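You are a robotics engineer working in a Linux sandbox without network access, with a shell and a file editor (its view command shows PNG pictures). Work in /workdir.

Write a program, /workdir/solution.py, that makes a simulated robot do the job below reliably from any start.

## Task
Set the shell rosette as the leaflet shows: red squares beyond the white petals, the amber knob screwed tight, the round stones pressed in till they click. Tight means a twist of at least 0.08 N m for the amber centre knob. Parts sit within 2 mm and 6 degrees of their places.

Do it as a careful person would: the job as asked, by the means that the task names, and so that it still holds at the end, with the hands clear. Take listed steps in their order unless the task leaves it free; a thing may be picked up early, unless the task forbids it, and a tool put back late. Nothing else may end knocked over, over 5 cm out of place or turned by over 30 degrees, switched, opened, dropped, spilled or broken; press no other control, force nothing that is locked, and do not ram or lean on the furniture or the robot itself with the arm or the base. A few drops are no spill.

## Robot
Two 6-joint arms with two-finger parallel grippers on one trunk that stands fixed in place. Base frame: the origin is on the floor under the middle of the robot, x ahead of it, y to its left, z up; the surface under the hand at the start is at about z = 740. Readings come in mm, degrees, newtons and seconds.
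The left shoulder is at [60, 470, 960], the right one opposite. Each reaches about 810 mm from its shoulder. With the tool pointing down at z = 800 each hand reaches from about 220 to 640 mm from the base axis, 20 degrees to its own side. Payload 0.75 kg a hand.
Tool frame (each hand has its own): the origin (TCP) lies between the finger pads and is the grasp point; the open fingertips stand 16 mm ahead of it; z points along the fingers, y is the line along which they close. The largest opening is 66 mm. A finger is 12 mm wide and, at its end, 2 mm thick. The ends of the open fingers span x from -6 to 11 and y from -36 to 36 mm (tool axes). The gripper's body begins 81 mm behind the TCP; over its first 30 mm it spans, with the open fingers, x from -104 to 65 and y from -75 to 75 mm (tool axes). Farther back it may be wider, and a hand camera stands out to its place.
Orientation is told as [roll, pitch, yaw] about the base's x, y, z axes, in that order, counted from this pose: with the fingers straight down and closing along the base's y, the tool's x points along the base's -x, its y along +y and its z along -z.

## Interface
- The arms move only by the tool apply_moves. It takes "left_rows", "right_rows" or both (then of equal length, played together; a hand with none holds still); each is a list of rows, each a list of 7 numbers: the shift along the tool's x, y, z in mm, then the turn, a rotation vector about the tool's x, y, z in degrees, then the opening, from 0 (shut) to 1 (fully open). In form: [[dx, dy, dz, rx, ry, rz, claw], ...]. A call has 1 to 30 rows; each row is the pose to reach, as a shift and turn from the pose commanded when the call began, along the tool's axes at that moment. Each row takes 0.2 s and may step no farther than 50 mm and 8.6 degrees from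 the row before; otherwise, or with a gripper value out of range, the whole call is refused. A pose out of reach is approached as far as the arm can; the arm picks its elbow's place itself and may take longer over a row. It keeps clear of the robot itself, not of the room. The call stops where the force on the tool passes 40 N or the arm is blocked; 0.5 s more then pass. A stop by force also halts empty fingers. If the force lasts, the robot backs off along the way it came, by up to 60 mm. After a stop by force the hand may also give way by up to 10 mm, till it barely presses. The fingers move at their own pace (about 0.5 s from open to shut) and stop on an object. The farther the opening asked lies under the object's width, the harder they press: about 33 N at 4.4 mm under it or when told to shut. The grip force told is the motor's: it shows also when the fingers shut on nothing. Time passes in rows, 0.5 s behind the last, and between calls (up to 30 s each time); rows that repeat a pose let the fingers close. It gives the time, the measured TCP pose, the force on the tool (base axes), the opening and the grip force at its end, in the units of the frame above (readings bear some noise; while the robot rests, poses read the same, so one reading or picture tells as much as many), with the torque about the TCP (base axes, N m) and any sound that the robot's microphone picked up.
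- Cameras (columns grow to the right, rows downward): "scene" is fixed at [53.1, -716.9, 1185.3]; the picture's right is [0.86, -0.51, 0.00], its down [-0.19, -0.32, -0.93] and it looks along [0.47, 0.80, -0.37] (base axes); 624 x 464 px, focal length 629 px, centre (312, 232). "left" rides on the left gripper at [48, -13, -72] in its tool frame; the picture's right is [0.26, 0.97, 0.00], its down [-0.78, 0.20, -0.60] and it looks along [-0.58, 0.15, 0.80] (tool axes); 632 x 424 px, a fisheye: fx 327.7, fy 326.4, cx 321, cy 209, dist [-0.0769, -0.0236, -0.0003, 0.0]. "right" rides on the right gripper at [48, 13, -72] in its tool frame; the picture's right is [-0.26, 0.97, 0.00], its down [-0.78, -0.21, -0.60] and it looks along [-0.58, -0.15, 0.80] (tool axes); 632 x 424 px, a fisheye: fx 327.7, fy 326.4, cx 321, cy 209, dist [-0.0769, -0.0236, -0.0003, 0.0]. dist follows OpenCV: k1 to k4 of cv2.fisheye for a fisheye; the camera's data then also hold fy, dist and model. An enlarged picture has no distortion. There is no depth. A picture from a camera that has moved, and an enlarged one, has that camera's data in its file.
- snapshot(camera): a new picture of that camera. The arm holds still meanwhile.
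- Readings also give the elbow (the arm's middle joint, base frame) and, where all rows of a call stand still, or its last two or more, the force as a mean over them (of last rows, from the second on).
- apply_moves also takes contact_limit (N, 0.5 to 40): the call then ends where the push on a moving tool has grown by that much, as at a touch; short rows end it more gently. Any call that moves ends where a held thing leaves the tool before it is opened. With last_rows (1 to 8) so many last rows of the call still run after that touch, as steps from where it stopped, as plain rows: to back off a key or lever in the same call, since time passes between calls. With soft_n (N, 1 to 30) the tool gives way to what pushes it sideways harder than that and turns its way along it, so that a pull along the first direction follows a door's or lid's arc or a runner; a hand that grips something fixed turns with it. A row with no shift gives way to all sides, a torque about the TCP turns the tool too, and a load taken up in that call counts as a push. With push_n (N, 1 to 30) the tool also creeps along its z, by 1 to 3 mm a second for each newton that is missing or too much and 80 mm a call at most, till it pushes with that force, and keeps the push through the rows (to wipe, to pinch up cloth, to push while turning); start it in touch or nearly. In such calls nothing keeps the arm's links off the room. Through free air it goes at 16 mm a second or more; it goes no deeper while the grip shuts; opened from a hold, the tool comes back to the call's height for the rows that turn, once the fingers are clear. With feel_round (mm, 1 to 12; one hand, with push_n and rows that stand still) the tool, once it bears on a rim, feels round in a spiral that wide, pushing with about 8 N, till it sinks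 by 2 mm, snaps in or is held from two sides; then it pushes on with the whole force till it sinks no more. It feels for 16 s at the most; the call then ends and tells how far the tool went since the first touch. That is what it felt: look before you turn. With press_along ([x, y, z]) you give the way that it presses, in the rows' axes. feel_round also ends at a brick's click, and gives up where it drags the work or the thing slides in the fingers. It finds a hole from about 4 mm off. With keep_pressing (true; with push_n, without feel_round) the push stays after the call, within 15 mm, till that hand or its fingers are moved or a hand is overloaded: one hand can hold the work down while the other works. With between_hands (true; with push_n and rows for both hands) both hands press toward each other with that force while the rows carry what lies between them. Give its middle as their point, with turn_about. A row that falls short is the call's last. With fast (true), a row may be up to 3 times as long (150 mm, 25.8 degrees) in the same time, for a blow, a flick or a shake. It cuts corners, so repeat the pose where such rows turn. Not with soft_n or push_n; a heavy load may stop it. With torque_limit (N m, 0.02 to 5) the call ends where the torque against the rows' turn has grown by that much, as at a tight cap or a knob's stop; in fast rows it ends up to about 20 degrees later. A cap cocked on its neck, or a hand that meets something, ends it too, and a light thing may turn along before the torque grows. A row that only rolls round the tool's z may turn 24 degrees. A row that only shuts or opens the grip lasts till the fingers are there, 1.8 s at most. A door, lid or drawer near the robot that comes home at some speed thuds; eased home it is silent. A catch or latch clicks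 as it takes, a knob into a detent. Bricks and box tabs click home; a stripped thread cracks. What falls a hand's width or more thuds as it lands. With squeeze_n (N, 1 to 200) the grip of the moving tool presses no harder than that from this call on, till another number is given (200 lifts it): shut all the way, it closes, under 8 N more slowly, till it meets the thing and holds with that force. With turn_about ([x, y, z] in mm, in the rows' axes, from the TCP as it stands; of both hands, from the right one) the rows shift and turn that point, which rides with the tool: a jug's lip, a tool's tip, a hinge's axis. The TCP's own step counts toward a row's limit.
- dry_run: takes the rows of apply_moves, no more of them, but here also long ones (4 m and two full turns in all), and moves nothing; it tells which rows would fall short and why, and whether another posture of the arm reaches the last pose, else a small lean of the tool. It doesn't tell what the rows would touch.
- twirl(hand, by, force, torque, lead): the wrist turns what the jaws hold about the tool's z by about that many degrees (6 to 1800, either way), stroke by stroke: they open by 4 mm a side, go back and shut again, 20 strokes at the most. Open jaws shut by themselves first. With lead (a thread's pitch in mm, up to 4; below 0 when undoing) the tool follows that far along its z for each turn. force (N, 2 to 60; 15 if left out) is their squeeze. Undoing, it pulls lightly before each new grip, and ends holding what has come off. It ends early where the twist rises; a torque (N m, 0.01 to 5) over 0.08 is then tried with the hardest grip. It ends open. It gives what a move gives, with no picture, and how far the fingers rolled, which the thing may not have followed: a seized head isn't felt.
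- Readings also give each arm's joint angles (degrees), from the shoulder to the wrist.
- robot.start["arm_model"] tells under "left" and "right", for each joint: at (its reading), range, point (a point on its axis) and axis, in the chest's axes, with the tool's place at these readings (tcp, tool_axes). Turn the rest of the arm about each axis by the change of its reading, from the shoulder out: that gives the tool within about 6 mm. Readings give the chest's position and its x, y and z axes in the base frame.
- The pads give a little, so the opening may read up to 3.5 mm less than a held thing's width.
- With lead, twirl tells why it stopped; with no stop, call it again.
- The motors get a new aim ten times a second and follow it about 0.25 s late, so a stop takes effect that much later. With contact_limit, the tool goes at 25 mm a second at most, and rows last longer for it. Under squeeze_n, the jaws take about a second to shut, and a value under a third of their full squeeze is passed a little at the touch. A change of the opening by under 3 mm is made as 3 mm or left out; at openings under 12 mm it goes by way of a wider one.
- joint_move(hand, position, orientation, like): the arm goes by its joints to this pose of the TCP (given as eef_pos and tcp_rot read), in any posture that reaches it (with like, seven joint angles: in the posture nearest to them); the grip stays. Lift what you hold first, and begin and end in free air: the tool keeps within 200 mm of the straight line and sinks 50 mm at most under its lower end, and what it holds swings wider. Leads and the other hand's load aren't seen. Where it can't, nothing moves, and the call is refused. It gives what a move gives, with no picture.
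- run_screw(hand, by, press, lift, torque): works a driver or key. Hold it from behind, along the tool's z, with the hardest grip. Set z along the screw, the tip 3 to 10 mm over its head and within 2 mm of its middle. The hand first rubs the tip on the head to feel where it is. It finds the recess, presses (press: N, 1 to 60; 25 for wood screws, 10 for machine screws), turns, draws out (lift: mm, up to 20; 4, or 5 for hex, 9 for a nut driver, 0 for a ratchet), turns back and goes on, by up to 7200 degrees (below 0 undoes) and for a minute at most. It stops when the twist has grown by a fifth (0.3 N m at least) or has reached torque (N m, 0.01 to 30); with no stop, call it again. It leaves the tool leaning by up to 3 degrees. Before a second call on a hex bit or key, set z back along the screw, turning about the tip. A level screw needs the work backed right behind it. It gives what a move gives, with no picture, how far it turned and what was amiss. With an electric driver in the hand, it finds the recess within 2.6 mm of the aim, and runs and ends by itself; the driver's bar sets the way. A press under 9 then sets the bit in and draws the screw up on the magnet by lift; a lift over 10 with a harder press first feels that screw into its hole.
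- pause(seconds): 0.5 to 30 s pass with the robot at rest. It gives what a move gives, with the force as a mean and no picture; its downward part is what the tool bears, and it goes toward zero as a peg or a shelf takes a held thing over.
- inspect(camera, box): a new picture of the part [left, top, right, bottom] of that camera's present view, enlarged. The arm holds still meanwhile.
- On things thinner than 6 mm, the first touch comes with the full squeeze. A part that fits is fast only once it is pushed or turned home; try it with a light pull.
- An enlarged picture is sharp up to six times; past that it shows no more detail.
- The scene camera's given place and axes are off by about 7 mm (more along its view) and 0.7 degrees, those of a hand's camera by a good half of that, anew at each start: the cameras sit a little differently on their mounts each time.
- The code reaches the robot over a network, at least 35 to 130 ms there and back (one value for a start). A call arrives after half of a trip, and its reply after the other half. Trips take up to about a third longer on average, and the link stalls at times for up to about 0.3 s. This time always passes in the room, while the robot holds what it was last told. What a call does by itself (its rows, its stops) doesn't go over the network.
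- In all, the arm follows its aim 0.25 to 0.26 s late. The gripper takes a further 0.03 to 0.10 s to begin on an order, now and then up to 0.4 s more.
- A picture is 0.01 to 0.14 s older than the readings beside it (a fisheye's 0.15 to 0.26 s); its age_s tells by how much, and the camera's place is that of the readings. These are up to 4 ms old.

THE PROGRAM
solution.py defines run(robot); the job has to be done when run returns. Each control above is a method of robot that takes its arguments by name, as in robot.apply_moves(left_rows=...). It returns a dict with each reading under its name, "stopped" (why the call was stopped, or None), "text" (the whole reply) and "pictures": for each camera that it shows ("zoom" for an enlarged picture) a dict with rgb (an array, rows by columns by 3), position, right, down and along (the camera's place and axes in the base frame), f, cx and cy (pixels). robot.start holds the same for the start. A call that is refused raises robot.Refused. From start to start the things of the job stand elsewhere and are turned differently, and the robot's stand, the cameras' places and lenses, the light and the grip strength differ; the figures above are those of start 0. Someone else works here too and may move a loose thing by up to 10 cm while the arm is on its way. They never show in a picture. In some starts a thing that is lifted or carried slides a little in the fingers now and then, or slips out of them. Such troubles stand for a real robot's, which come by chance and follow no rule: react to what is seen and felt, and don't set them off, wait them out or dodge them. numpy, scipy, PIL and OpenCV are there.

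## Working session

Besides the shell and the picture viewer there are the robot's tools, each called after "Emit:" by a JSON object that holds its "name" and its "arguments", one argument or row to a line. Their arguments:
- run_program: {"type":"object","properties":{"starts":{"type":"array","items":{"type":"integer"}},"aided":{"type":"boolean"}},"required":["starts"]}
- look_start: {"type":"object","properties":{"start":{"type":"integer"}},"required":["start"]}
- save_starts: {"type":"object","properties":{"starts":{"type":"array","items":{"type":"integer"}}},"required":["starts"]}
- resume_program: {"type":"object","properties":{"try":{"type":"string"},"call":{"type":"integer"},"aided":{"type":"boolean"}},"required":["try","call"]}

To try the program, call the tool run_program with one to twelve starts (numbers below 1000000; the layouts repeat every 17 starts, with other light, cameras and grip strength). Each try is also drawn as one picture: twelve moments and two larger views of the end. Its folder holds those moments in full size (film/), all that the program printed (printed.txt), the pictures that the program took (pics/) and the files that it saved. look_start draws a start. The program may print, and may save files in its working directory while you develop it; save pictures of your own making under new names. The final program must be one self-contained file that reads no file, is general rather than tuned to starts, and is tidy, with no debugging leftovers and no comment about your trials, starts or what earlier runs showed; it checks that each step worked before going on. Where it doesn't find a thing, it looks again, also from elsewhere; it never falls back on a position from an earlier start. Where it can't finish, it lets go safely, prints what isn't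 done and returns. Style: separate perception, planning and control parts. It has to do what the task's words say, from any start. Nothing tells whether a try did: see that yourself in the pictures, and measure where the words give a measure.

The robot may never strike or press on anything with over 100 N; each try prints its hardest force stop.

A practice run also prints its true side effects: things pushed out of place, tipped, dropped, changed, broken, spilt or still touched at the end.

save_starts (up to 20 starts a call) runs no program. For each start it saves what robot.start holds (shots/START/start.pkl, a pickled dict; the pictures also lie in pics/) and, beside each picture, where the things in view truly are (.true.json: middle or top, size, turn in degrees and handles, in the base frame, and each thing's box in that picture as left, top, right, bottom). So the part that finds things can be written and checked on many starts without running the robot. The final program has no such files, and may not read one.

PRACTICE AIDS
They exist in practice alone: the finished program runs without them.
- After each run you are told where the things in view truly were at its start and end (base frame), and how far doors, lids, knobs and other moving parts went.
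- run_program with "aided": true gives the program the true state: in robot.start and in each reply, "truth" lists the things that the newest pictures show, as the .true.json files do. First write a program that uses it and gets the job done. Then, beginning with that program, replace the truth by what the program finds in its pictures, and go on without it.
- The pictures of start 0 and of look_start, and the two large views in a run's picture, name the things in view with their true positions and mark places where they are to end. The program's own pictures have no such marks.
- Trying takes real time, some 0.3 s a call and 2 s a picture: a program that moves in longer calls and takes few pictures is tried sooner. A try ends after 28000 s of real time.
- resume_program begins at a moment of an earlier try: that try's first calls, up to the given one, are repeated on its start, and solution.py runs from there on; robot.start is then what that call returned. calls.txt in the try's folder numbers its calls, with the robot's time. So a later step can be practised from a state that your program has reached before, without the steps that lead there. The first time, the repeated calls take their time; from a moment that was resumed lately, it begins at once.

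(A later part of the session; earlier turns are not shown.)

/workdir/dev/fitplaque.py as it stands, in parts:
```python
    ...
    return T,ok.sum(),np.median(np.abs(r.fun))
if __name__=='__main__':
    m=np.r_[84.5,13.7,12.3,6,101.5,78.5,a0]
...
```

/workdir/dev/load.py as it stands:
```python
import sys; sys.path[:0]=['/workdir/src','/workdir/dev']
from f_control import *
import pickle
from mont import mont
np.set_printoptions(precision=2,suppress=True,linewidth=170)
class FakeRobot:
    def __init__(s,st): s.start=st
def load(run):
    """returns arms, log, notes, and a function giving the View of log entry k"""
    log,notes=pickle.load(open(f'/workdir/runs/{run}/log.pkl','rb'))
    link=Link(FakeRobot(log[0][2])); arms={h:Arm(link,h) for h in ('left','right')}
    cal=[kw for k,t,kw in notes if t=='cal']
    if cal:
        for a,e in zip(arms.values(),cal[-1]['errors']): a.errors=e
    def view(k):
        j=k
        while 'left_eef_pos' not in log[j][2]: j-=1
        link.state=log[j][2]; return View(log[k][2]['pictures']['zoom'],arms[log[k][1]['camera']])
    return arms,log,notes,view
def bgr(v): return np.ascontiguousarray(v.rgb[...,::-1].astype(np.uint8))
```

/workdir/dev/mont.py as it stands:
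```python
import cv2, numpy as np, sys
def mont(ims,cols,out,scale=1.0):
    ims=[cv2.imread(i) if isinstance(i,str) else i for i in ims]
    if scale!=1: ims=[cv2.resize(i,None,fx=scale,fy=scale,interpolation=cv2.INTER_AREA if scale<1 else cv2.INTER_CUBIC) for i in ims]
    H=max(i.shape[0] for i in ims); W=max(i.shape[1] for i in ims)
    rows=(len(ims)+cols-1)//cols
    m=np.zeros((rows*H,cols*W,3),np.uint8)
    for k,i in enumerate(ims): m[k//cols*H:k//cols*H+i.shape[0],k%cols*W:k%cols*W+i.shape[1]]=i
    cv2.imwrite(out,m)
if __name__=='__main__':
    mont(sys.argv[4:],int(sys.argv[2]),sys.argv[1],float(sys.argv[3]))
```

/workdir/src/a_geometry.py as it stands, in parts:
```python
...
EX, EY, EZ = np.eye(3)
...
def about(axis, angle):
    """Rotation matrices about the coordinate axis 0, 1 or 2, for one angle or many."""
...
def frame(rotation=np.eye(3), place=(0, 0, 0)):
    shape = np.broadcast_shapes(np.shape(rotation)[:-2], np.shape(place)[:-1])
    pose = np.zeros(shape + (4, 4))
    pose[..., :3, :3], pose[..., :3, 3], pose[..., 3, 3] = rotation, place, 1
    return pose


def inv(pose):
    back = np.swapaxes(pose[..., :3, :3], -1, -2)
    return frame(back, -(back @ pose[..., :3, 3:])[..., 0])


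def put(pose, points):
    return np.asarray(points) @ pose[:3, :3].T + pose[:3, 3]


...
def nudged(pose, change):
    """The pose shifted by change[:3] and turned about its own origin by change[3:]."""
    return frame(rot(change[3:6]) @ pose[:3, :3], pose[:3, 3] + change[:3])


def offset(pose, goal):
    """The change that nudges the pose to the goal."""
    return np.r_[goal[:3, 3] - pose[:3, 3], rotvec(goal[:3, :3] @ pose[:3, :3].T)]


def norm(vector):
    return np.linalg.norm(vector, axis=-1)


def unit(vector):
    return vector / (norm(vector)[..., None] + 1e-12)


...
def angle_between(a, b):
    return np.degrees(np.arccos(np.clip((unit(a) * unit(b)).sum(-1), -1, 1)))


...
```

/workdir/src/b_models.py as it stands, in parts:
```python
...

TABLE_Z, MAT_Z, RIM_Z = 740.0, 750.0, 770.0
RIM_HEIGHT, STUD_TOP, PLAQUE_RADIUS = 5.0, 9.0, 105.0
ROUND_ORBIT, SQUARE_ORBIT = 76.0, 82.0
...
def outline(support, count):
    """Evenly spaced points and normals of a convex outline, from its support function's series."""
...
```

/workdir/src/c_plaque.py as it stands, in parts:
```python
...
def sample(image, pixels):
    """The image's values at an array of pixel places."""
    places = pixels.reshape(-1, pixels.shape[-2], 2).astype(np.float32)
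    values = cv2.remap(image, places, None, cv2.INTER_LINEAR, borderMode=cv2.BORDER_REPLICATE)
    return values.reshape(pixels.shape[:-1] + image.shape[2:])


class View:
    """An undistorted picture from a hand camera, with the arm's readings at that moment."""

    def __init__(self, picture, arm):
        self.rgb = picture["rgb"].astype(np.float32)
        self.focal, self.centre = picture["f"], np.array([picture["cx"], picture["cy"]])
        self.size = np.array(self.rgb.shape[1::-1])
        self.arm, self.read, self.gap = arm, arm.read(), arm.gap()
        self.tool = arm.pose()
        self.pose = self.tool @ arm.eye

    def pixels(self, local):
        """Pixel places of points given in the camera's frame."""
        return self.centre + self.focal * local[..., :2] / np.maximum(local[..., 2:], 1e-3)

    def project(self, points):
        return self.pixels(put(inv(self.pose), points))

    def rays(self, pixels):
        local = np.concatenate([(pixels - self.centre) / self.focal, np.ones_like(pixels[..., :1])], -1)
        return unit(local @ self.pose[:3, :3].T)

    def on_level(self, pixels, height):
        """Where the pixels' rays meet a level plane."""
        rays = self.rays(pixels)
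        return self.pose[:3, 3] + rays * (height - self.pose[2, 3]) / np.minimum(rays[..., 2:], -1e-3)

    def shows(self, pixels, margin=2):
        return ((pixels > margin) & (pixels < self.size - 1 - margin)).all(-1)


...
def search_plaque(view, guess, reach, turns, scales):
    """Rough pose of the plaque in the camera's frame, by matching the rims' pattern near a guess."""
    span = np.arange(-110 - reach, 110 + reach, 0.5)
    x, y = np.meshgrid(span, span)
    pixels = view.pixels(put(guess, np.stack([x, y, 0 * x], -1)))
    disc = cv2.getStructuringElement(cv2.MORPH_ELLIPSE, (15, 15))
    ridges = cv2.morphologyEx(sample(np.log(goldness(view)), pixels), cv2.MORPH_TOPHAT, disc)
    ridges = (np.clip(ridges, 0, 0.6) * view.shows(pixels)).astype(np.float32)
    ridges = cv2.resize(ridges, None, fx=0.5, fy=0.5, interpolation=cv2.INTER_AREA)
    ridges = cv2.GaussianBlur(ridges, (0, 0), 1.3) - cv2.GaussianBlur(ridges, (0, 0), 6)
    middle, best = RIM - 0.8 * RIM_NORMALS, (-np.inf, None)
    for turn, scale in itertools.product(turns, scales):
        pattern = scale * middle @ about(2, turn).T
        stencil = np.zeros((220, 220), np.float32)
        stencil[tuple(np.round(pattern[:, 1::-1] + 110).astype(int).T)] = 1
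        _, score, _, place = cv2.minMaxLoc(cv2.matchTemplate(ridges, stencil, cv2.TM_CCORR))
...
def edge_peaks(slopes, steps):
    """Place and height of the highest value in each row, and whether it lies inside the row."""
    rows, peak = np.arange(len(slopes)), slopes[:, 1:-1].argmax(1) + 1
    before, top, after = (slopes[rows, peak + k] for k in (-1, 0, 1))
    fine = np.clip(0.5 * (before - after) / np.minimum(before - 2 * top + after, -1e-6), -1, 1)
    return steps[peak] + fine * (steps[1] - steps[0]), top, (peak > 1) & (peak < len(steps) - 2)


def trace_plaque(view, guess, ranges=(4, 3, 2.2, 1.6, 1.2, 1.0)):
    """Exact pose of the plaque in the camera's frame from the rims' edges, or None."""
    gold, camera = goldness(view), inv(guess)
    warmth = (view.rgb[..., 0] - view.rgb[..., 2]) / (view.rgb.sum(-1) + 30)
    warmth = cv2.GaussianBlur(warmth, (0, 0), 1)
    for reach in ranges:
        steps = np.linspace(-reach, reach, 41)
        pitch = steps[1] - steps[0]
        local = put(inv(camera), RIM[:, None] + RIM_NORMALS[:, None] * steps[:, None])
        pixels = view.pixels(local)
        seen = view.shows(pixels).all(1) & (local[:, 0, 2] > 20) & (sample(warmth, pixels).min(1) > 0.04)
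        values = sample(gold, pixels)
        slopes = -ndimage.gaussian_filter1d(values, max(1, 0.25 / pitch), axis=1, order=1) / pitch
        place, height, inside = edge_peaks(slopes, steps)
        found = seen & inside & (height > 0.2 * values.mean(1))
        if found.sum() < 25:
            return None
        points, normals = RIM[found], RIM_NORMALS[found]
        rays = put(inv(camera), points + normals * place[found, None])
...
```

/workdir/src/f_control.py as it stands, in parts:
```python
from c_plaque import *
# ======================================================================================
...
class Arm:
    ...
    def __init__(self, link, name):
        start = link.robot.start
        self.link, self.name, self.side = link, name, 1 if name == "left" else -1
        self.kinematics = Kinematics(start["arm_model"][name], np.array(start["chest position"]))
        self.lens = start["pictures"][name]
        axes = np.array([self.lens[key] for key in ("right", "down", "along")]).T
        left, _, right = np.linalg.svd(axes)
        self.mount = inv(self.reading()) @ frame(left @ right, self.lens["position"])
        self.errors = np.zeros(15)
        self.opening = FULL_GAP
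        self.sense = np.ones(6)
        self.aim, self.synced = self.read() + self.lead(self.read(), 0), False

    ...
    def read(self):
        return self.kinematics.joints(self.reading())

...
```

```bash
cd /workdir; cat >> src/b_models.py <<'E'


def lofted(ring, layers, middle=0.0):
    """Corners of a body made of copies of one ring; a layer is a height, an inset and a scale."""
    points, normals = ring
    return np.vstack([(points - inset * normals - middle * EX) * scale + [middle, 0, height]
                      for height, inset, scale in layers])


def stone_layers(bevel, wall, top, fullness):
    dome = np.radians([12, 25, 40, 55, 70, 85])
    return [(0, bevel, 1), (bevel, 0, 1), (wall, 0, 1),
            *zip(wall + (top - wall) * np.sin(dome), 0 * dome, np.cos(dome) ** fullness)]


def square_ring(half, corner):
    normals = about(2, np.add.outer(45 + 90 * np.arange(4), [0, 30, 60, 90]).ravel())[..., 0]
    centres = np.repeat(about(2, 90 + 90 * np.arange(4))[..., 0], 4, 0) * (half - corner) * 2 ** 0.5
    return centres + corner * normals, normals


def petal_ring(support):
    phi = np.radians(np.r_[np.arange(0, 90, 12.5), np.arange(97, 122, 5.5), 130, 145, 162])
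    phi = np.r_[phi, np.pi, -phi[:0:-1]]
    order = np.arange(len(support))
    normals = np.c_[np.cos(phi), np.sin(phi), 0 * phi]
    reach = np.cos(np.outer(phi, order)) @ support
    slide = -(np.sin(np.outer(phi, order)) * order) @ support
    return normals * reach[:, None] + np.cross(EZ, normals) * slide[:, None], normals


def knob_points(radius, bevel, wall, cap, top):
    ring, dome = outline([radius], 32), np.radians([0, 20, 40, 60, 80])
    return lofted(ring, [(0, bevel, 1), (bevel, 0, 1), (wall, 0, 1),
                         *zip(wall + (top - wall) * np.sin(dome), 0 * dome, np.cos(dome) * cap / radius)])
E
cat > src/d_parts.py <<'E'
from c_plaque import *
# ======================================================================================
# Perception: the parts, by their colours and their outlines
# ======================================================================================

TINTS = {"white": (-0.07, 0.16), "pink": (0.34, 0.27), "red": (0.93, 0.08),
         "blue": (-0.34, 0.77), "teal": (-0.77, 0.16), "amber": (0.2, -0.8)}


def tint(rgb, mat):
    """Red and blue against green, and brightness, all as logarithms relative to the mat's colour."""
    level = np.log((rgb + 10) / (mat + 10))
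    return level[..., 0] - level[..., 1], level[..., 2] - level[..., 1], level[..., 1]


def ramp(values, low, high):
    return np.clip((values - low) / (high - low), 0, 1)


def likeness(rgb, mat, colour):
    """How surely each pixel has the colour of a part, from 0 to 1."""
    red, blue, light = tint(rgb, mat)
    if colour == "white":
        return ramp(light, 0.1, 0.35) * ramp(blue, 0.02, 0.1) * ramp(-np.abs(red + 0.06), -0.2, -0.12)
    a, b = TINTS[colour]
    along, across = (red * a + blue * b) / (a * a + b * b), (blue * a - red * b) / (a * a + b * b)
    spread = 0.75 if colour == "amber" else 0.4
    return (ramp(along, 0.35, 0.6) * ramp(spread - np.abs(across) / np.maximum(along, 0.1), -0.1, 0.1)
            * ramp(light + np.maximum(red, blue), -1.2, -0.8))


def silhouette(view, points, count):
    """Evenly spaced places on the outline of a convex body: its points, their pixels, the normals."""
    pixels = view.project(points)
    ring = cv2.convexHull(pixels.astype(np.float32), returnPoints=False)[:, 0]
    after = np.roll(ring, -1)
    sides = pixels[after] - pixels[ring]
    ends = np.cumsum(norm(sides))
    stations = (np.arange(count) + 0.5) * ends[-1] / count
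    side = np.searchsorted(ends, stations)
    share = 1 - ((ends[side] - stations) / norm(sides[side]))[:, None]
    places = points[ring[side]] * (1 - share) + points[after[side]] * share
    return places, view.project(places), unit(sides[side][:, ::-1] * [1, -1])


def tangent_planes(view, pixels, normals):
    """Outward normals of the planes through the camera and lines in its picture."""
    local = np.c_[normals * view.focal, -(normals * (pixels - view.centre)).sum(1)]
    return unit(local) @ view.pose[:3, :3].T


def trace_edges(view, points, colour, reach, count=64):
    """Looks for the sharp edge of a body within reach of where its outline is expected.

    Gives the outline's points, the planes that the edges lie in, and how clear each edge is
    (below zero where it is hidden).
    """
    places, pixels, normals = silhouette(view, points, count)
    scale = view.focal / put(inv(view.pose), places)[:, 2].mean()
    pitch = max(0.7, reach * scale / 24)
    half = int(np.ceil((reach * scale + 4) / pitch))
    steps = np.arange(-half, half + 1) * pitch
    lines = pixels[:, None] + normals[:, None] * steps[:, None]
    beside = normals[:, None, ::-1] * [1, -1] * max(1.0, 0.15 * scale)
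    colours = np.mean([sample(view.rgb, lines + k * beside) for k in (-2, -1, 0, 1, 2)], 0)
    slopes = norm(ndimage.gaussian_filter1d(np.log(colours + 30), max(1, 1.0 / pitch), axis=1, order=1))
    slopes = np.sqrt(slopes / pitch + 1e-6)
    if colour:
        alike = likeness(colours, view.mat, colour) * pitch / scale
        beyond = np.cumsum(alike[:, ::-1], 1)[:, ::-1]
        slopes = slopes * np.exp(-np.maximum(beyond - 1.5 / scale, 0) / 0.8)
    place, height, inside = edge_peaks(slopes * np.exp(-0.35 * (steps / steps[-1]) ** 2), steps)
    clear = ramp(height, 0.06, 0.14) * inside
    core = lines[:, np.abs(steps) <= 0.7 * scale + 2]
    hidden = ~view.shows(core).all(1)
    if colour:
        hidden |= view.behind_fingers(core).any(1)
        hidden |= view.behind_fingers((pixels + normals * place[:, None])[:, None])[:, 0]
    return places, tangent_planes(view, pixels + normals * place[:, None], normals), np.where(hidden, -1, clear)


def align(pose, terms, prior, softness):
    """One robust step that brings a body's points onto their planes; gives the pose and the misses."""
    points, normals, levels, weights = (np.concatenate(values) for values in zip(*terms))
    misses = (points * normals).sum(1) - levels
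    slopes = np.c_[normals, np.radians(np.cross(points - pose[:3, 3], normals))]
    stiffness, pull = np.diag([1e-3] * 3 + [2e-4] * 3), np.zeros(6)
    if prior is not None:
        stiffness, pull = stiffness + prior[1], prior[1] @ offset(pose, prior[0])
    change = np.zeros(6)
    for _ in range(4):
        trust = np.maximum(weights, 0) / (1 + ((misses + slopes @ change) / softness) ** 2)
        change = np.linalg.solve(slopes.T * trust @ slopes + stiffness, pull - slopes.T @ (trust * misses))
    return nudged(pose, change), misses + slopes @ change


def fit_edges(views, corners, colour, pose, prior=None, reaches=(2.5, 1.6, 1.0, 0.7, 0.7)):
    """Refines a part's pose on its edges; also gives the share of its outline that agrees."""
    for reach in reaches:
        terms = []
        for view in views:
            places, normals, clear = trace_edges(view, put(pose, corners), colour, reach)
            terms.append((places, normals, normals @ view.pose[:3, 3], clear))
        pose, misses = align(pose, terms, prior, reach / 4)
    clear = np.concatenate([term[3] for term in terms])
    agreeing = (np.maximum(clear, 0) * np.exp(-(misses / 0.25) ** 2)).sum()
    return pose, agreeing / max((clear >= 0).sum(), 24 * len(views))


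def colour_patch(view, colour, place, radius):
    """The outline in pixels of the patch of a colour that lies nearest to a place, or None."""
    middle = view.project(place)
    span = radius * view.focal / max(put(inv(view.pose), place)[2], 20)
    stride = max(1, int(span / 80))
    axes = [np.arange(max(0, int(m - span)), min(size, int(m + span)), stride) for m, size in zip(middle, view.size)]
    if min(map(len, axes)) < 5:
        return None
    pixels = np.stack(np.meshgrid(*axes), -1)
    mask = (likeness(sample(view.rgb, pixels), view.mat, colour) > 0.4) & ~view.behind_fingers(pixels)
    grain = max(2, int(span / stride / radius * (4 if colour == "amber" else 1)))
    mask = cv2.morphologyEx(mask.astype(np.uint8), cv2.MORPH_CLOSE, np.ones((3, 3), np.uint8))
    mask = ndimage.binary_opening(ndimage.binary_fill_holes(mask), np.ones((grain, grain)))
    labels, count = ndimage.label(mask)
    patches = [pixels[labels == k + 1] for k in range(count)]
    patches = [p for p in patches if len(p) * (stride * radius / span) ** 2 > 50]
    if not patches:
        return None
    return cv2.convexHull(min(patches, key=lambda p: norm(p.mean(0) - middle)).astype(np.float32))[:, 0]


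def patch_planes(view, patch):
    """Planes that touch a patch from all round, and whether each touches a free edge of it."""
    normals = about(2, np.arange(0, 360, 11.25))[:, :2, 0]
    pixels = patch[(normals @ patch.T).argmax(1)]
    outside = pixels[:, None] + normals[:, None] * np.array([2, 5, 9])[:, None]
    free = view.shows(outside).all(1) & ~view.behind_fingers(outside).any(1)
    planes = tangent_planes(view, pixels, normals)
    return planes, planes @ view.pose[:3, 3] + 0.3, free


def fit_patches(planes, corners, pose, prior=None, rounds=8):
    """Rough pose of a part from the planes round its colour patches, and the mean misfit."""
    normals, levels, free = planes
    for _ in range(rounds):
        placed = put(pose, corners)
        points = placed[(normals @ placed.T).argmax(1)]
        short = (points * normals).sum(1) < levels
        weights = np.where(short, 1, 0.5 * free)
        pose, misses = align(pose, [(points, normals, levels, weights)], prior, 1.5)
    return pose, np.mean(weights * np.log1p(misses ** 2))
E
python3 - <<'E'
s=open('/workdir/src/c_plaque.py').read()
s=s.replace('''        self.pose = self.tool @ arm.eye
''','''        self.pose = self.tool @ arm.eye
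        self.fingers = np.zeros(self.rgb.shape[:2], np.uint8)
        for side, piece in itertools.product((-1, 1), FINGER_PIECES):
            local = put(inv(arm.eye), (piece + EY * self.gap / 2) * [1, side, 1])
            hull = cv2.convexHull(np.clip(self.pixels(local), -2e4, 2e4).astype(np.int32))
            cv2.fillConvexPoly(self.fingers, hull, 255)
        self.mat = arm.mat
        if self.mat is not None:
            colours = self.rgb[::8, ::8].reshape(-1, 3)
            red, blue, light = tint(colours, self.mat)
            plain = (np.hypot(red, blue) < 0.06) & (np.abs(light) < 0.5)
            if plain.mean() > 0.1:
                self.mat = np.median(colours[plain], 0)

    def behind_fingers(self, pixels):
        return sample(self.fingers, pixels) > 0
''')
d=open('/workdir/src/d_parts.py').read()
a=d.index('def tint('); b=d.index('def ramp(')
s=s.replace('class View:',d[a:b]+'class View:'); d=d[:a]+d[b:]
s=s.replace('''    warmth = (view.rgb[..., 0] - view.rgb[..., 2]) / (view.rgb.sum(-1) + 30)
    warmth = cv2.GaussianBlur(warmth, (0, 0), 1)
''','').replace("(sample(warmth, pixels).min(1) > 0.04)","~view.behind_fingers(pixels).any(1)")
s=s.replace("(np.clip(ridges, 0, 0.6) * view.shows(pixels))","(np.clip(ridges, 0, 0.6) * view.shows(pixels) * ~view.behind_fingers(pixels))")
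open('/workdir/src/c_plaque.py','w').write(s); open('/workdir/src/d_parts.py','w').write(d)
f=open('/workdir/src/f_control.py').read()
f=f.replace('from c_plaque','from d_parts').replace("        self.errors = np.zeros(15)\n","        self.errors, self.mat = np.zeros(15), None\n")
open('/workdir/src/f_control.py','w').write(f)
open('/workdir/src/b_models.py','a').write('''

def section(z, x_low, x_high, y_low, y_high):
    return np.array([[x, y, z] for x in (x_low, x_high) for y in (y_low, y_high)], float)


FINGER_PIECES = [np.vstack([section(16.5, -2.3, 8.7, 0, 3.3), section(-28, -18, 21, 3, 27)]),
                 np.vstack([section(-28, -18, 21, 3, 27), section(-48, -25, 29, 4, 42)]),
                 np.vstack([section(-48, -25, 29, 4, 42), section(-72, -25, 27, 4, 42)])]
''')
l=open('/workdir/dev/load.py').read()
l=l.replace("    return arms,log,notes,view\n","""    for h,a in arms.items():
        ks=[k for k,t,kw in notes if t=='finger' and log[k][1]['camera']==h]
        if ks:
            c=view(ks[0]).rgb[:200].reshape(-1,3); c=c[(c[:,0]>c[:,2]*1.2)&(c[:,0]<c[:,2]*1.8)&(c[:,1]>90)]; a.mat=np.median(c,0)
    if cal and 'mat' in cal[-1]:
        for a,m in zip(arms.values(),cal[-1]['mat']): a.mat=m
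    return arms,log,notes,view
""")
l+='''
def draw(im,v,P,col=(0,255,0)):
    h=cv2.convexHull(v.project(P).astype(np.float32))[:,0]; cv2.polylines(im,[(h*16).astype(np.int32)],True,col,1,cv2.LINE_AA,4); return im
'''
open('/workdir/dev/load.py','w').write(l)
E
cat > tmp/t.py <<'E'
import sys; sys.path[:0]=['/workdir/dev']
from load import *
ims=[]
for run in ('009_start0','009_start1','009_start14'):
    arms,log,notes,view=load(run)
    for k in [k for k,t,kw in notes if t=='finger'][:7:2]:
        v=view(k); im=cv2.convertScaleAbs(bgr(v),alpha=1.6); cs,_=cv2.findContours(v.fingers,cv2.RETR_LIST,cv2.CHAIN_APPROX_NONE); cv2.drawContours(im,cs,-1,(0,0,255),1); ims.append(im)
    print(arms['left'].mat)
mont(ims[:4]+ims[8:],4,'tmp/a.png',0.62)
E
python3 tmp/t.py
```

```text
[150. 135. 100.]
[150. 136.  98.]
[150. 130.  92.]
```

View /workdir/tmp/a.png

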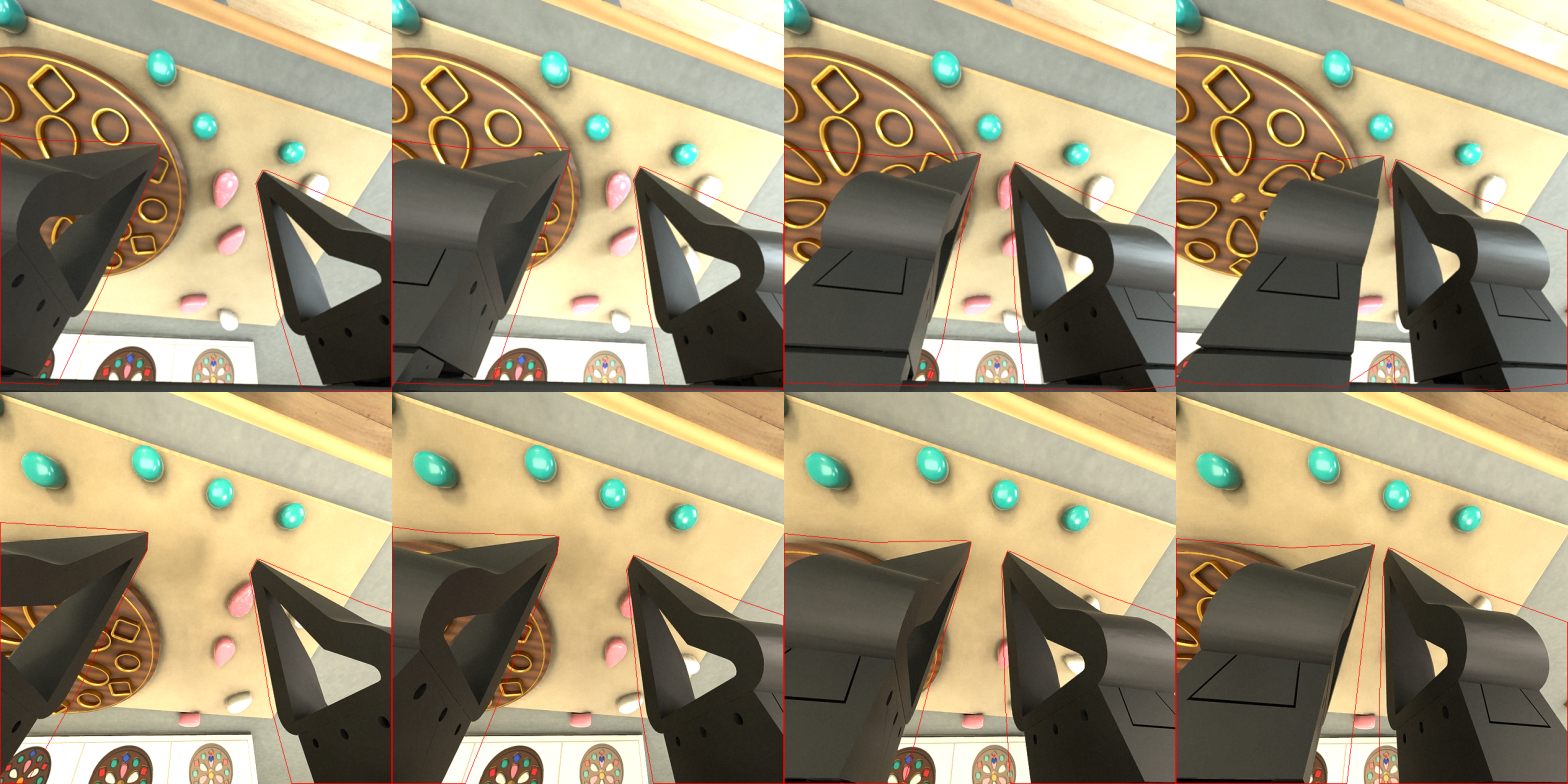

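```bash
cd /workdir; cat > dev/fitfinger.py <<'E'
import sys; sys.path[:0]=['/workdir/dev']
from load import *
V=[]
for c,(run,h) in enumerate((('009_start0','left'),('009_start1','left'),('009_start14','left'),('009_start14','right'),('009_start8','left'))):
    arms,log,notes,view=load(run)
    V+=[(c,view(k)) for k in [k for k,t,kw in notes if t=='finger' and log[k][1]['camera']==h][1::2]]
def finger(p):
    return np.array([[p[0],p[2],16],[p[1],p[2],16],[p[0],p[3],16],[p[1],p[3],16],[p[4],p[6],-20],[p[5],p[6],-20],[p[7],p[9],-20],[p[8],p[9],-20]])
x=np.r_[-1.5,8,.7,2.5,-14.5,18.5,3.5,-12,16,19,np.zeros(15)]; x0=x.copy()
for reach in (2,1.5,1,.7,.7):
    M=[]
    for c,v in V:
        for s in (-1,1):
            F=finger(x); W=put(v.tool,(F+EY*v.gap/2)*[1,s,1]-x[10+3*c:13+3*c])
            pl,n,cl=trace_edges(v,W,None,reach,200)
            loc=(put(inv(v.tool),pl)+x[10+3*c:13+3*c])*[1,s,1]-EY*v.gap/2
            ok=(cl>0.5)&(loc[:,2]>-8)
            for q,nn in zip(loc[ok],n[ok]):
                best=min(((norm(F[i]+(F[j]-F[i])*(t:=np.clip((q-F[i])@(F[j]-F[i])/((F[j]-F[i])**2).sum(),0,1))-q),i,j,t) for i in range(8) for j in range(i)))
                M.append((c,s,v.gap,best[1],best[2],best[3],*(v.tool[:3,:3].T@nn),nn@(v.pose[:3,3]-v.tool[:3,3])))
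    M=np.array(M); c,i,j=M[:,0].astype(int),M[:,3].astype(int),M[:,4].astype(int)
    def f(x):
        F=finger(x); P=F[i]+(F[j]-F[i])*M[:,5:6]; P[:,1]=(P[:,1]+M[:,2]/2)*M[:,1]; P-=x[10:].reshape(5,3)[c]
        return np.r_[(P*M[:,6:9]).sum(1)-M[:,9],(x-x0)[:10]*0.02,x[10:]*0.1]
    r=optimize.least_squares(f,x,loss='cauchy',f_scale=reach/6); x=r.x
    print(len(M),np.median(np.abs(r.fun[:len(M)])),x[:10])
print(x[10:].reshape(5,3))
e=r.fun[:len(M)]
for s in (-1,1): print(s,[ (round(g),np.median(e[(M[:,1]==s)&(abs(M[:,2]-g)<1)&(abs(M[:,7])>.7)]).round(2)) for g in (66,45,22,8)])
E
python3 dev/fitfinger.py
cat > dev/fitparts.py <<'E'
import sys; sys.path[:0]=['/workdir/dev']
from load import *
def make(kind,p):
    if kind=='round': return lofted(outline([p[0]],32),stone_layers(*p[1:5]))
    if kind=='square': return lofted(square_ring(p[0],p[5]),stone_layers(*p[1:5]))
    if kind=='petal':
        s=np.array(PETAL_RIM); s[0]-=p[0]; s[1]=0; s[2:6]+=p[6:10]; return lofted(petal_ring(s),stone_layers(*p[1:5]),p[5])
    return knob_points(*p)
P0=dict(round=[10.5,.8,10.5,15,1],square=[9,.8,11,15,1,2],petal=[2.5,.8,10.5,15,1,2,0,0,0,0],knob=[15,1,24,13,33])
KIND=dict(teal='round',red='square',blue='square',white='petal',pink='petal',amber='knob')
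def groups(runs):
    G=[]
    for run in runs:
        arms,log,notes,view=load(run); last=None
        for k,t,kw in notes:
            if t!='part': continue
            if last is None or norm(last-kw['p'])>1: G.append(dict(run=run,colour=kw['name'].split()[0].replace('knob','amber'),p=kw['p'],t=kw['t'],views=[])); last=kw['p']
            G[-1]['views'].append(view(k))
    return G
def find(g,C):
    pl=[patch_planes(v,p) for v in g['views'] if (p:=colour_patch(v,g['colour'],g['p'],35)) is not None]; pl=[np.concatenate(a) for a in zip(*pl)]
    R=[]
    for tilt in (0,90,180):
        for yaw in range(0,360,45):
            T=frame(about(2,yaw)@about(0,tilt)); T[:3,3]=g['p']-put(T,C).mean(0); R.append(fit_patches(pl,C,T))
    R.sort(key=lambda r:r[1]); out=[fit_edges(g['views'],C,g['colour'],r[0]) for r in R[:6]]
    return max(out,key=lambda o:o[1])
if __name__=='__main__':
    G=groups(sys.argv[1:]); ims=[]
    for kind in P0:
        gs=[g for g in G if KIND[g['colour']]==kind]; p=np.array(P0[kind],float); n=len(p)
        if not gs: continue
        for g in gs: g['T'],sc=find(g,make(kind,p)); g['dv']=np.zeros((len(g['views']),3))
        for reach in (1.5,1.2,1,.8,.7,.6,.6):
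            C=make(kind,p); M=[]
            for a,g in enumerate(gs):
                for b,v in enumerate(g['views']):
                    W=put(g['T'],C)+g['dv'][b]; pl,nn,cl=trace_edges(v,W,g['colour'],reach,100)
                    ring=cv2.convexHull(v.project(W).astype(np.float32),returnPoints=False)[:,0]; A,B=W[ring],W[np.roll(ring,-1)]
                    t=np.clip(((pl[:,None]-A)*(B-A)).sum(-1)/((B-A)**2).sum(-1),0,1); e=norm(A+(B-A)*t[...,None]-pl[:,None]).argmin(1); ok=cl>0.3
                    M.append((a,b,ring[e][ok],np.roll(ring,-1)[e][ok],t[np.arange(len(e)),e][ok,None],nn[ok],nn[ok]@v.pose[:3,3]))
            def f(x):
                C=make(kind,x[:n]); Ts=[nudged(g['T'],x[n+6*a:n+6*a+6]) for a,g in enumerate(gs)]; dv=x[n+6*len(gs):].reshape(-1,3)
                return np.concatenate([((put(Ts[a],C[i]*(1-t)+C[j]*t)+dv[m])*nn).sum(1)-d for m,(a,b,i,j,t,nn,d) in enumerate(M)]+[(x[:n]-P0[kind])*0.03,x[n:n+6*len(gs)]*.01,dv.ravel()*0.25])
            r=optimize.least_squares(f,np.r_[p,np.zeros(6*len(gs)),np.concatenate([g['dv'].ravel() for g in gs])],loss='cauchy',f_scale=reach/6,max_nfev=8); p=r.x[:n]
            dv=r.x[n+6*len(gs):].reshape(-1,3)
            for m,e in enumerate(M): gs[e[0]]['dv'][e[1]]=dv[m]
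            for a,g in enumerate(gs): g['T']=nudged(g['T'],r.x[n+6*a:n+6*a+6])
        C=make(kind,p); print(kind,p,'med',np.median(np.abs(r.fun)).round(3),'size',np.ptp(C,axis=0),C.min(0))
        for g in gs:
            W=put(g['T'],C); a=g['views'][0].arm
            print('   ',g['run'],g['colour'],g['T'][:3,3],'zmin',W[:,2].min().round(2),'tilt',angle_between(g['T'][:3,2],EZ).round(1),'reach',norm(g['p']-a.kinematics.shoulder).round(),'dv',norm(g['dv']))
            for v,dv in list(zip(g['views'],g['dv']))[1:3]:
                im=draw(bgr(v),v,W+dv); c=np.clip(v.project(W.mean(0)).astype(int),200,432); ims.append(im[c[1]-200:c[1]+200,c[0]-200:c[0]+200])
    mont(ims,6,'tmp/a.png',0.7)
E
python3 dev/fitparts.py 009_start0 009_start14
```

```text
4023 0.0825558288101913 [ -1.37   8.47  -0.19   1.85 -15.69  18.43   4.03 -12.    15.27  18.93]
4121 0.07640943314878257 [ -1.41   8.54  -0.18   1.73 -15.48  17.88   3.96 -12.    15.04  19.23]
4128 0.06841485556079974 [ -1.43   8.49  -0.17   1.78 -15.36  17.49   3.89 -12.    14.96  19.27]
4125 0.06431209286823503 [ -1.46   8.46  -0.16   1.82 -15.32  17.49   3.87 -12.    14.91  19.27]
4124 0.06466442568096475 [ -1.46   8.46  -0.16   1.82 -15.3   17.38   3.86 -12.    14.91  19.28]
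[[-0.01 -0.14  0.38]
 [ 0.03  0.21  1.01]
 [-0.05 -0.05  0.18]
 [-0.02 -0.46  1.07]
 [ 0.15 -0.24 -0.04]]
-1 [(66, np.float64(0.01)), (45, np.float64(-0.02)), (22, np.float64(-0.0)), (8, np.float64(0.06))]
1 [(66, np.float64(-0.01)), (45, np.float64(0.0)), (22, np.float64(-0.0)), (8, np.float64(0.03))]
round [10.39  1.69 12.68  7.84 -0.65] med 0.067 size [101.54 101.54  12.68] [-50.77 -50.77   0.  ]
    009_start0 teal [324.45 234.56 758.4 ] zmin 745.46 tilt 178.6 reach 407.0 dv [0.11 0.07 0.12 0.5  0.54]
    009_start14 teal [349.52 271.78 757.79] zmin 744.95 tilt 179.2 reach 405.0 dv [0.23 0.12 0.25 0.21 0.25]
square [ 8.47  2.11 11.63 12.01 -0.05  1.32] med 0.109 size [26.05 26.05 12.01] [-13.03 -13.03   0.  ]
    009_start0 red [ 385.69 -266.44  760.48] zmin 748.34 tilt 179.4 reach 433.0 dv [4.43 4.3  2.27 4.89 4.11]
    009_start0 blue [390.42 -98.3  769.97] zmin 757.9 tilt 179.8 reach 538.0 dv [10.15 12.28 10.19 10.81 11.18]
petal [ 2.44  0.59 10.64 14.15  1.45 -0.85 -0.06 -0.   -0.02 -0.  ] med 0.028 size [39.94 22.65 14.13] [-20.94 -11.32   0.  ]
    009_start0 white [356.35 276.9  745.01] zmin 744.99 tilt 0.1 reach 409.0 dv [0.25 0.23 0.36 0.25 0.33]
    009_start0 pink [374.07 181.81 745.03] zmin 744.92 tilt 0.4 reach 472.0 dv [0.25 0.3  0.41 0.29 0.28]
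    009_start14 pink [657.58 245.3  752.87] zmin 735.5 tilt 155.8 reach 668.0 dv [0.42 0.61 0.19 0.29 1.46]
    009_start14 white [437.96 331.25 756.57] zmin 742.43 tilt 180.0 reach 449.0 dv [0.17 1.03 0.6  0.16 0.91]
    009_start14 pink [437.61 255.87 756.43] zmin 742.3 tilt 179.9 reach 478.0 dv [0.3  0.15 0.88 0.71 0.96]Traceback (most recent call last):
  File "/workdir/dev/fitparts.py", line 38, in <module>
    W=put(g['T'],C)+g['dv'][b]; pl,nn,cl=trace_edges(v,W,g['colour'],reach,100)
                                         ~~~~~~~~~~~^^^^^^^^^^^^^^^^^^^^^^^^^^^
  File "/workdir/src/d_parts.py", line 59, in trace_edges
    colours = np.mean([sample(view.rgb, lines + k * beside) for k in (-2, -1, 0, 1, 2)], 0)
                       ~~~~~~^^^^^^^^^^^^^^^^^^^^^^^^^^^^^^
  File "/workdir/src/c_plaque.py", line 9, in sample
    places = pixels.reshape(-1, pixels.shape[-2], 2).astype(np.float32)
             ~~~~~~~~~~~~~~^^^^^^^^^^^^^^^^^^^^^^^^^
ValueError: cannot reshape array of size 0 into shape (0,2)
```

```bash
cd /workdir; sed -i 's/TABLE_Z, MAT_Z, RIM_Z = 740.0, 750.0, 770.0/TABLE_Z, MAT_Z, RIM_Z = 740.0, 750.0, 775.0/; s/RIM_HEIGHT, STUD_TOP, PLAQUE_RADIUS = 5.0, 9.0, 105.0/RIM_HEIGHT, PLAQUE_RADIUS = 5.0, 105.0/' src/b_models.py
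sed -i 's/for a,e in zip(arms.values(),cal\[-1\]\[.errors.\]): a.errors=e/for a,e in zip(arms.values(),cal[-1]["errors"]): a.errors=e+np.r_[np.zeros(14),5*run.startswith("009")]/' dev/load.py
cat > tmp/t.py <<'E'
import sys; sys.path[:0]=['/workdir/dev']
from load import *
ims=[]
for run in ('009_start14','009_start1'):
    arms,log,notes,view=load(run)
    if arms['right'].mat is None: arms['right'].mat=arms['left'].mat
    last=max(k for k,t,kw in notes if t=='survey'); part=[k for k,t,kw in notes if t in('part','finger')]
    V=[view(k) for k,e in enumerate(log[:last+1]) if e[0]=='inspect' and k not in part]
    X,Y=np.meshgrid(np.arange(950,150,-2.),np.arange(550,-550,-2.),indexing='ij'); A=[]
    for v in V:
        l=put(inv(v.pose),np.stack([X,Y,0*X+750],-1)); p=v.pixels(l); ok=v.shows(p)&~v.behind_fingers(p)&(l[...,2]>30)&((v.pose[2,3]-750)/norm(l)>0.45)
        A.append(np.where(ok[...,None],sample(v.rgb,p),np.nan))
    ims.append(np.nan_to_num(np.nanmedian(A,0))[...,::-1].astype(np.uint8))
    # leaflet corners by triangulation helper
    if run=='009_start14': ims+= [bgr(V[0]),bgr(V[10])]; print([i for i,v in enumerate(V) if v.focal<300])
mont([ims[0],ims[3],ims[1],ims[2]],2,'tmp/a.png',1.1)
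E
python3 tmp/t.py 2>/dev/null
```

```text
[0, 9, 18, 19, 20, 21, 22, 23]
```

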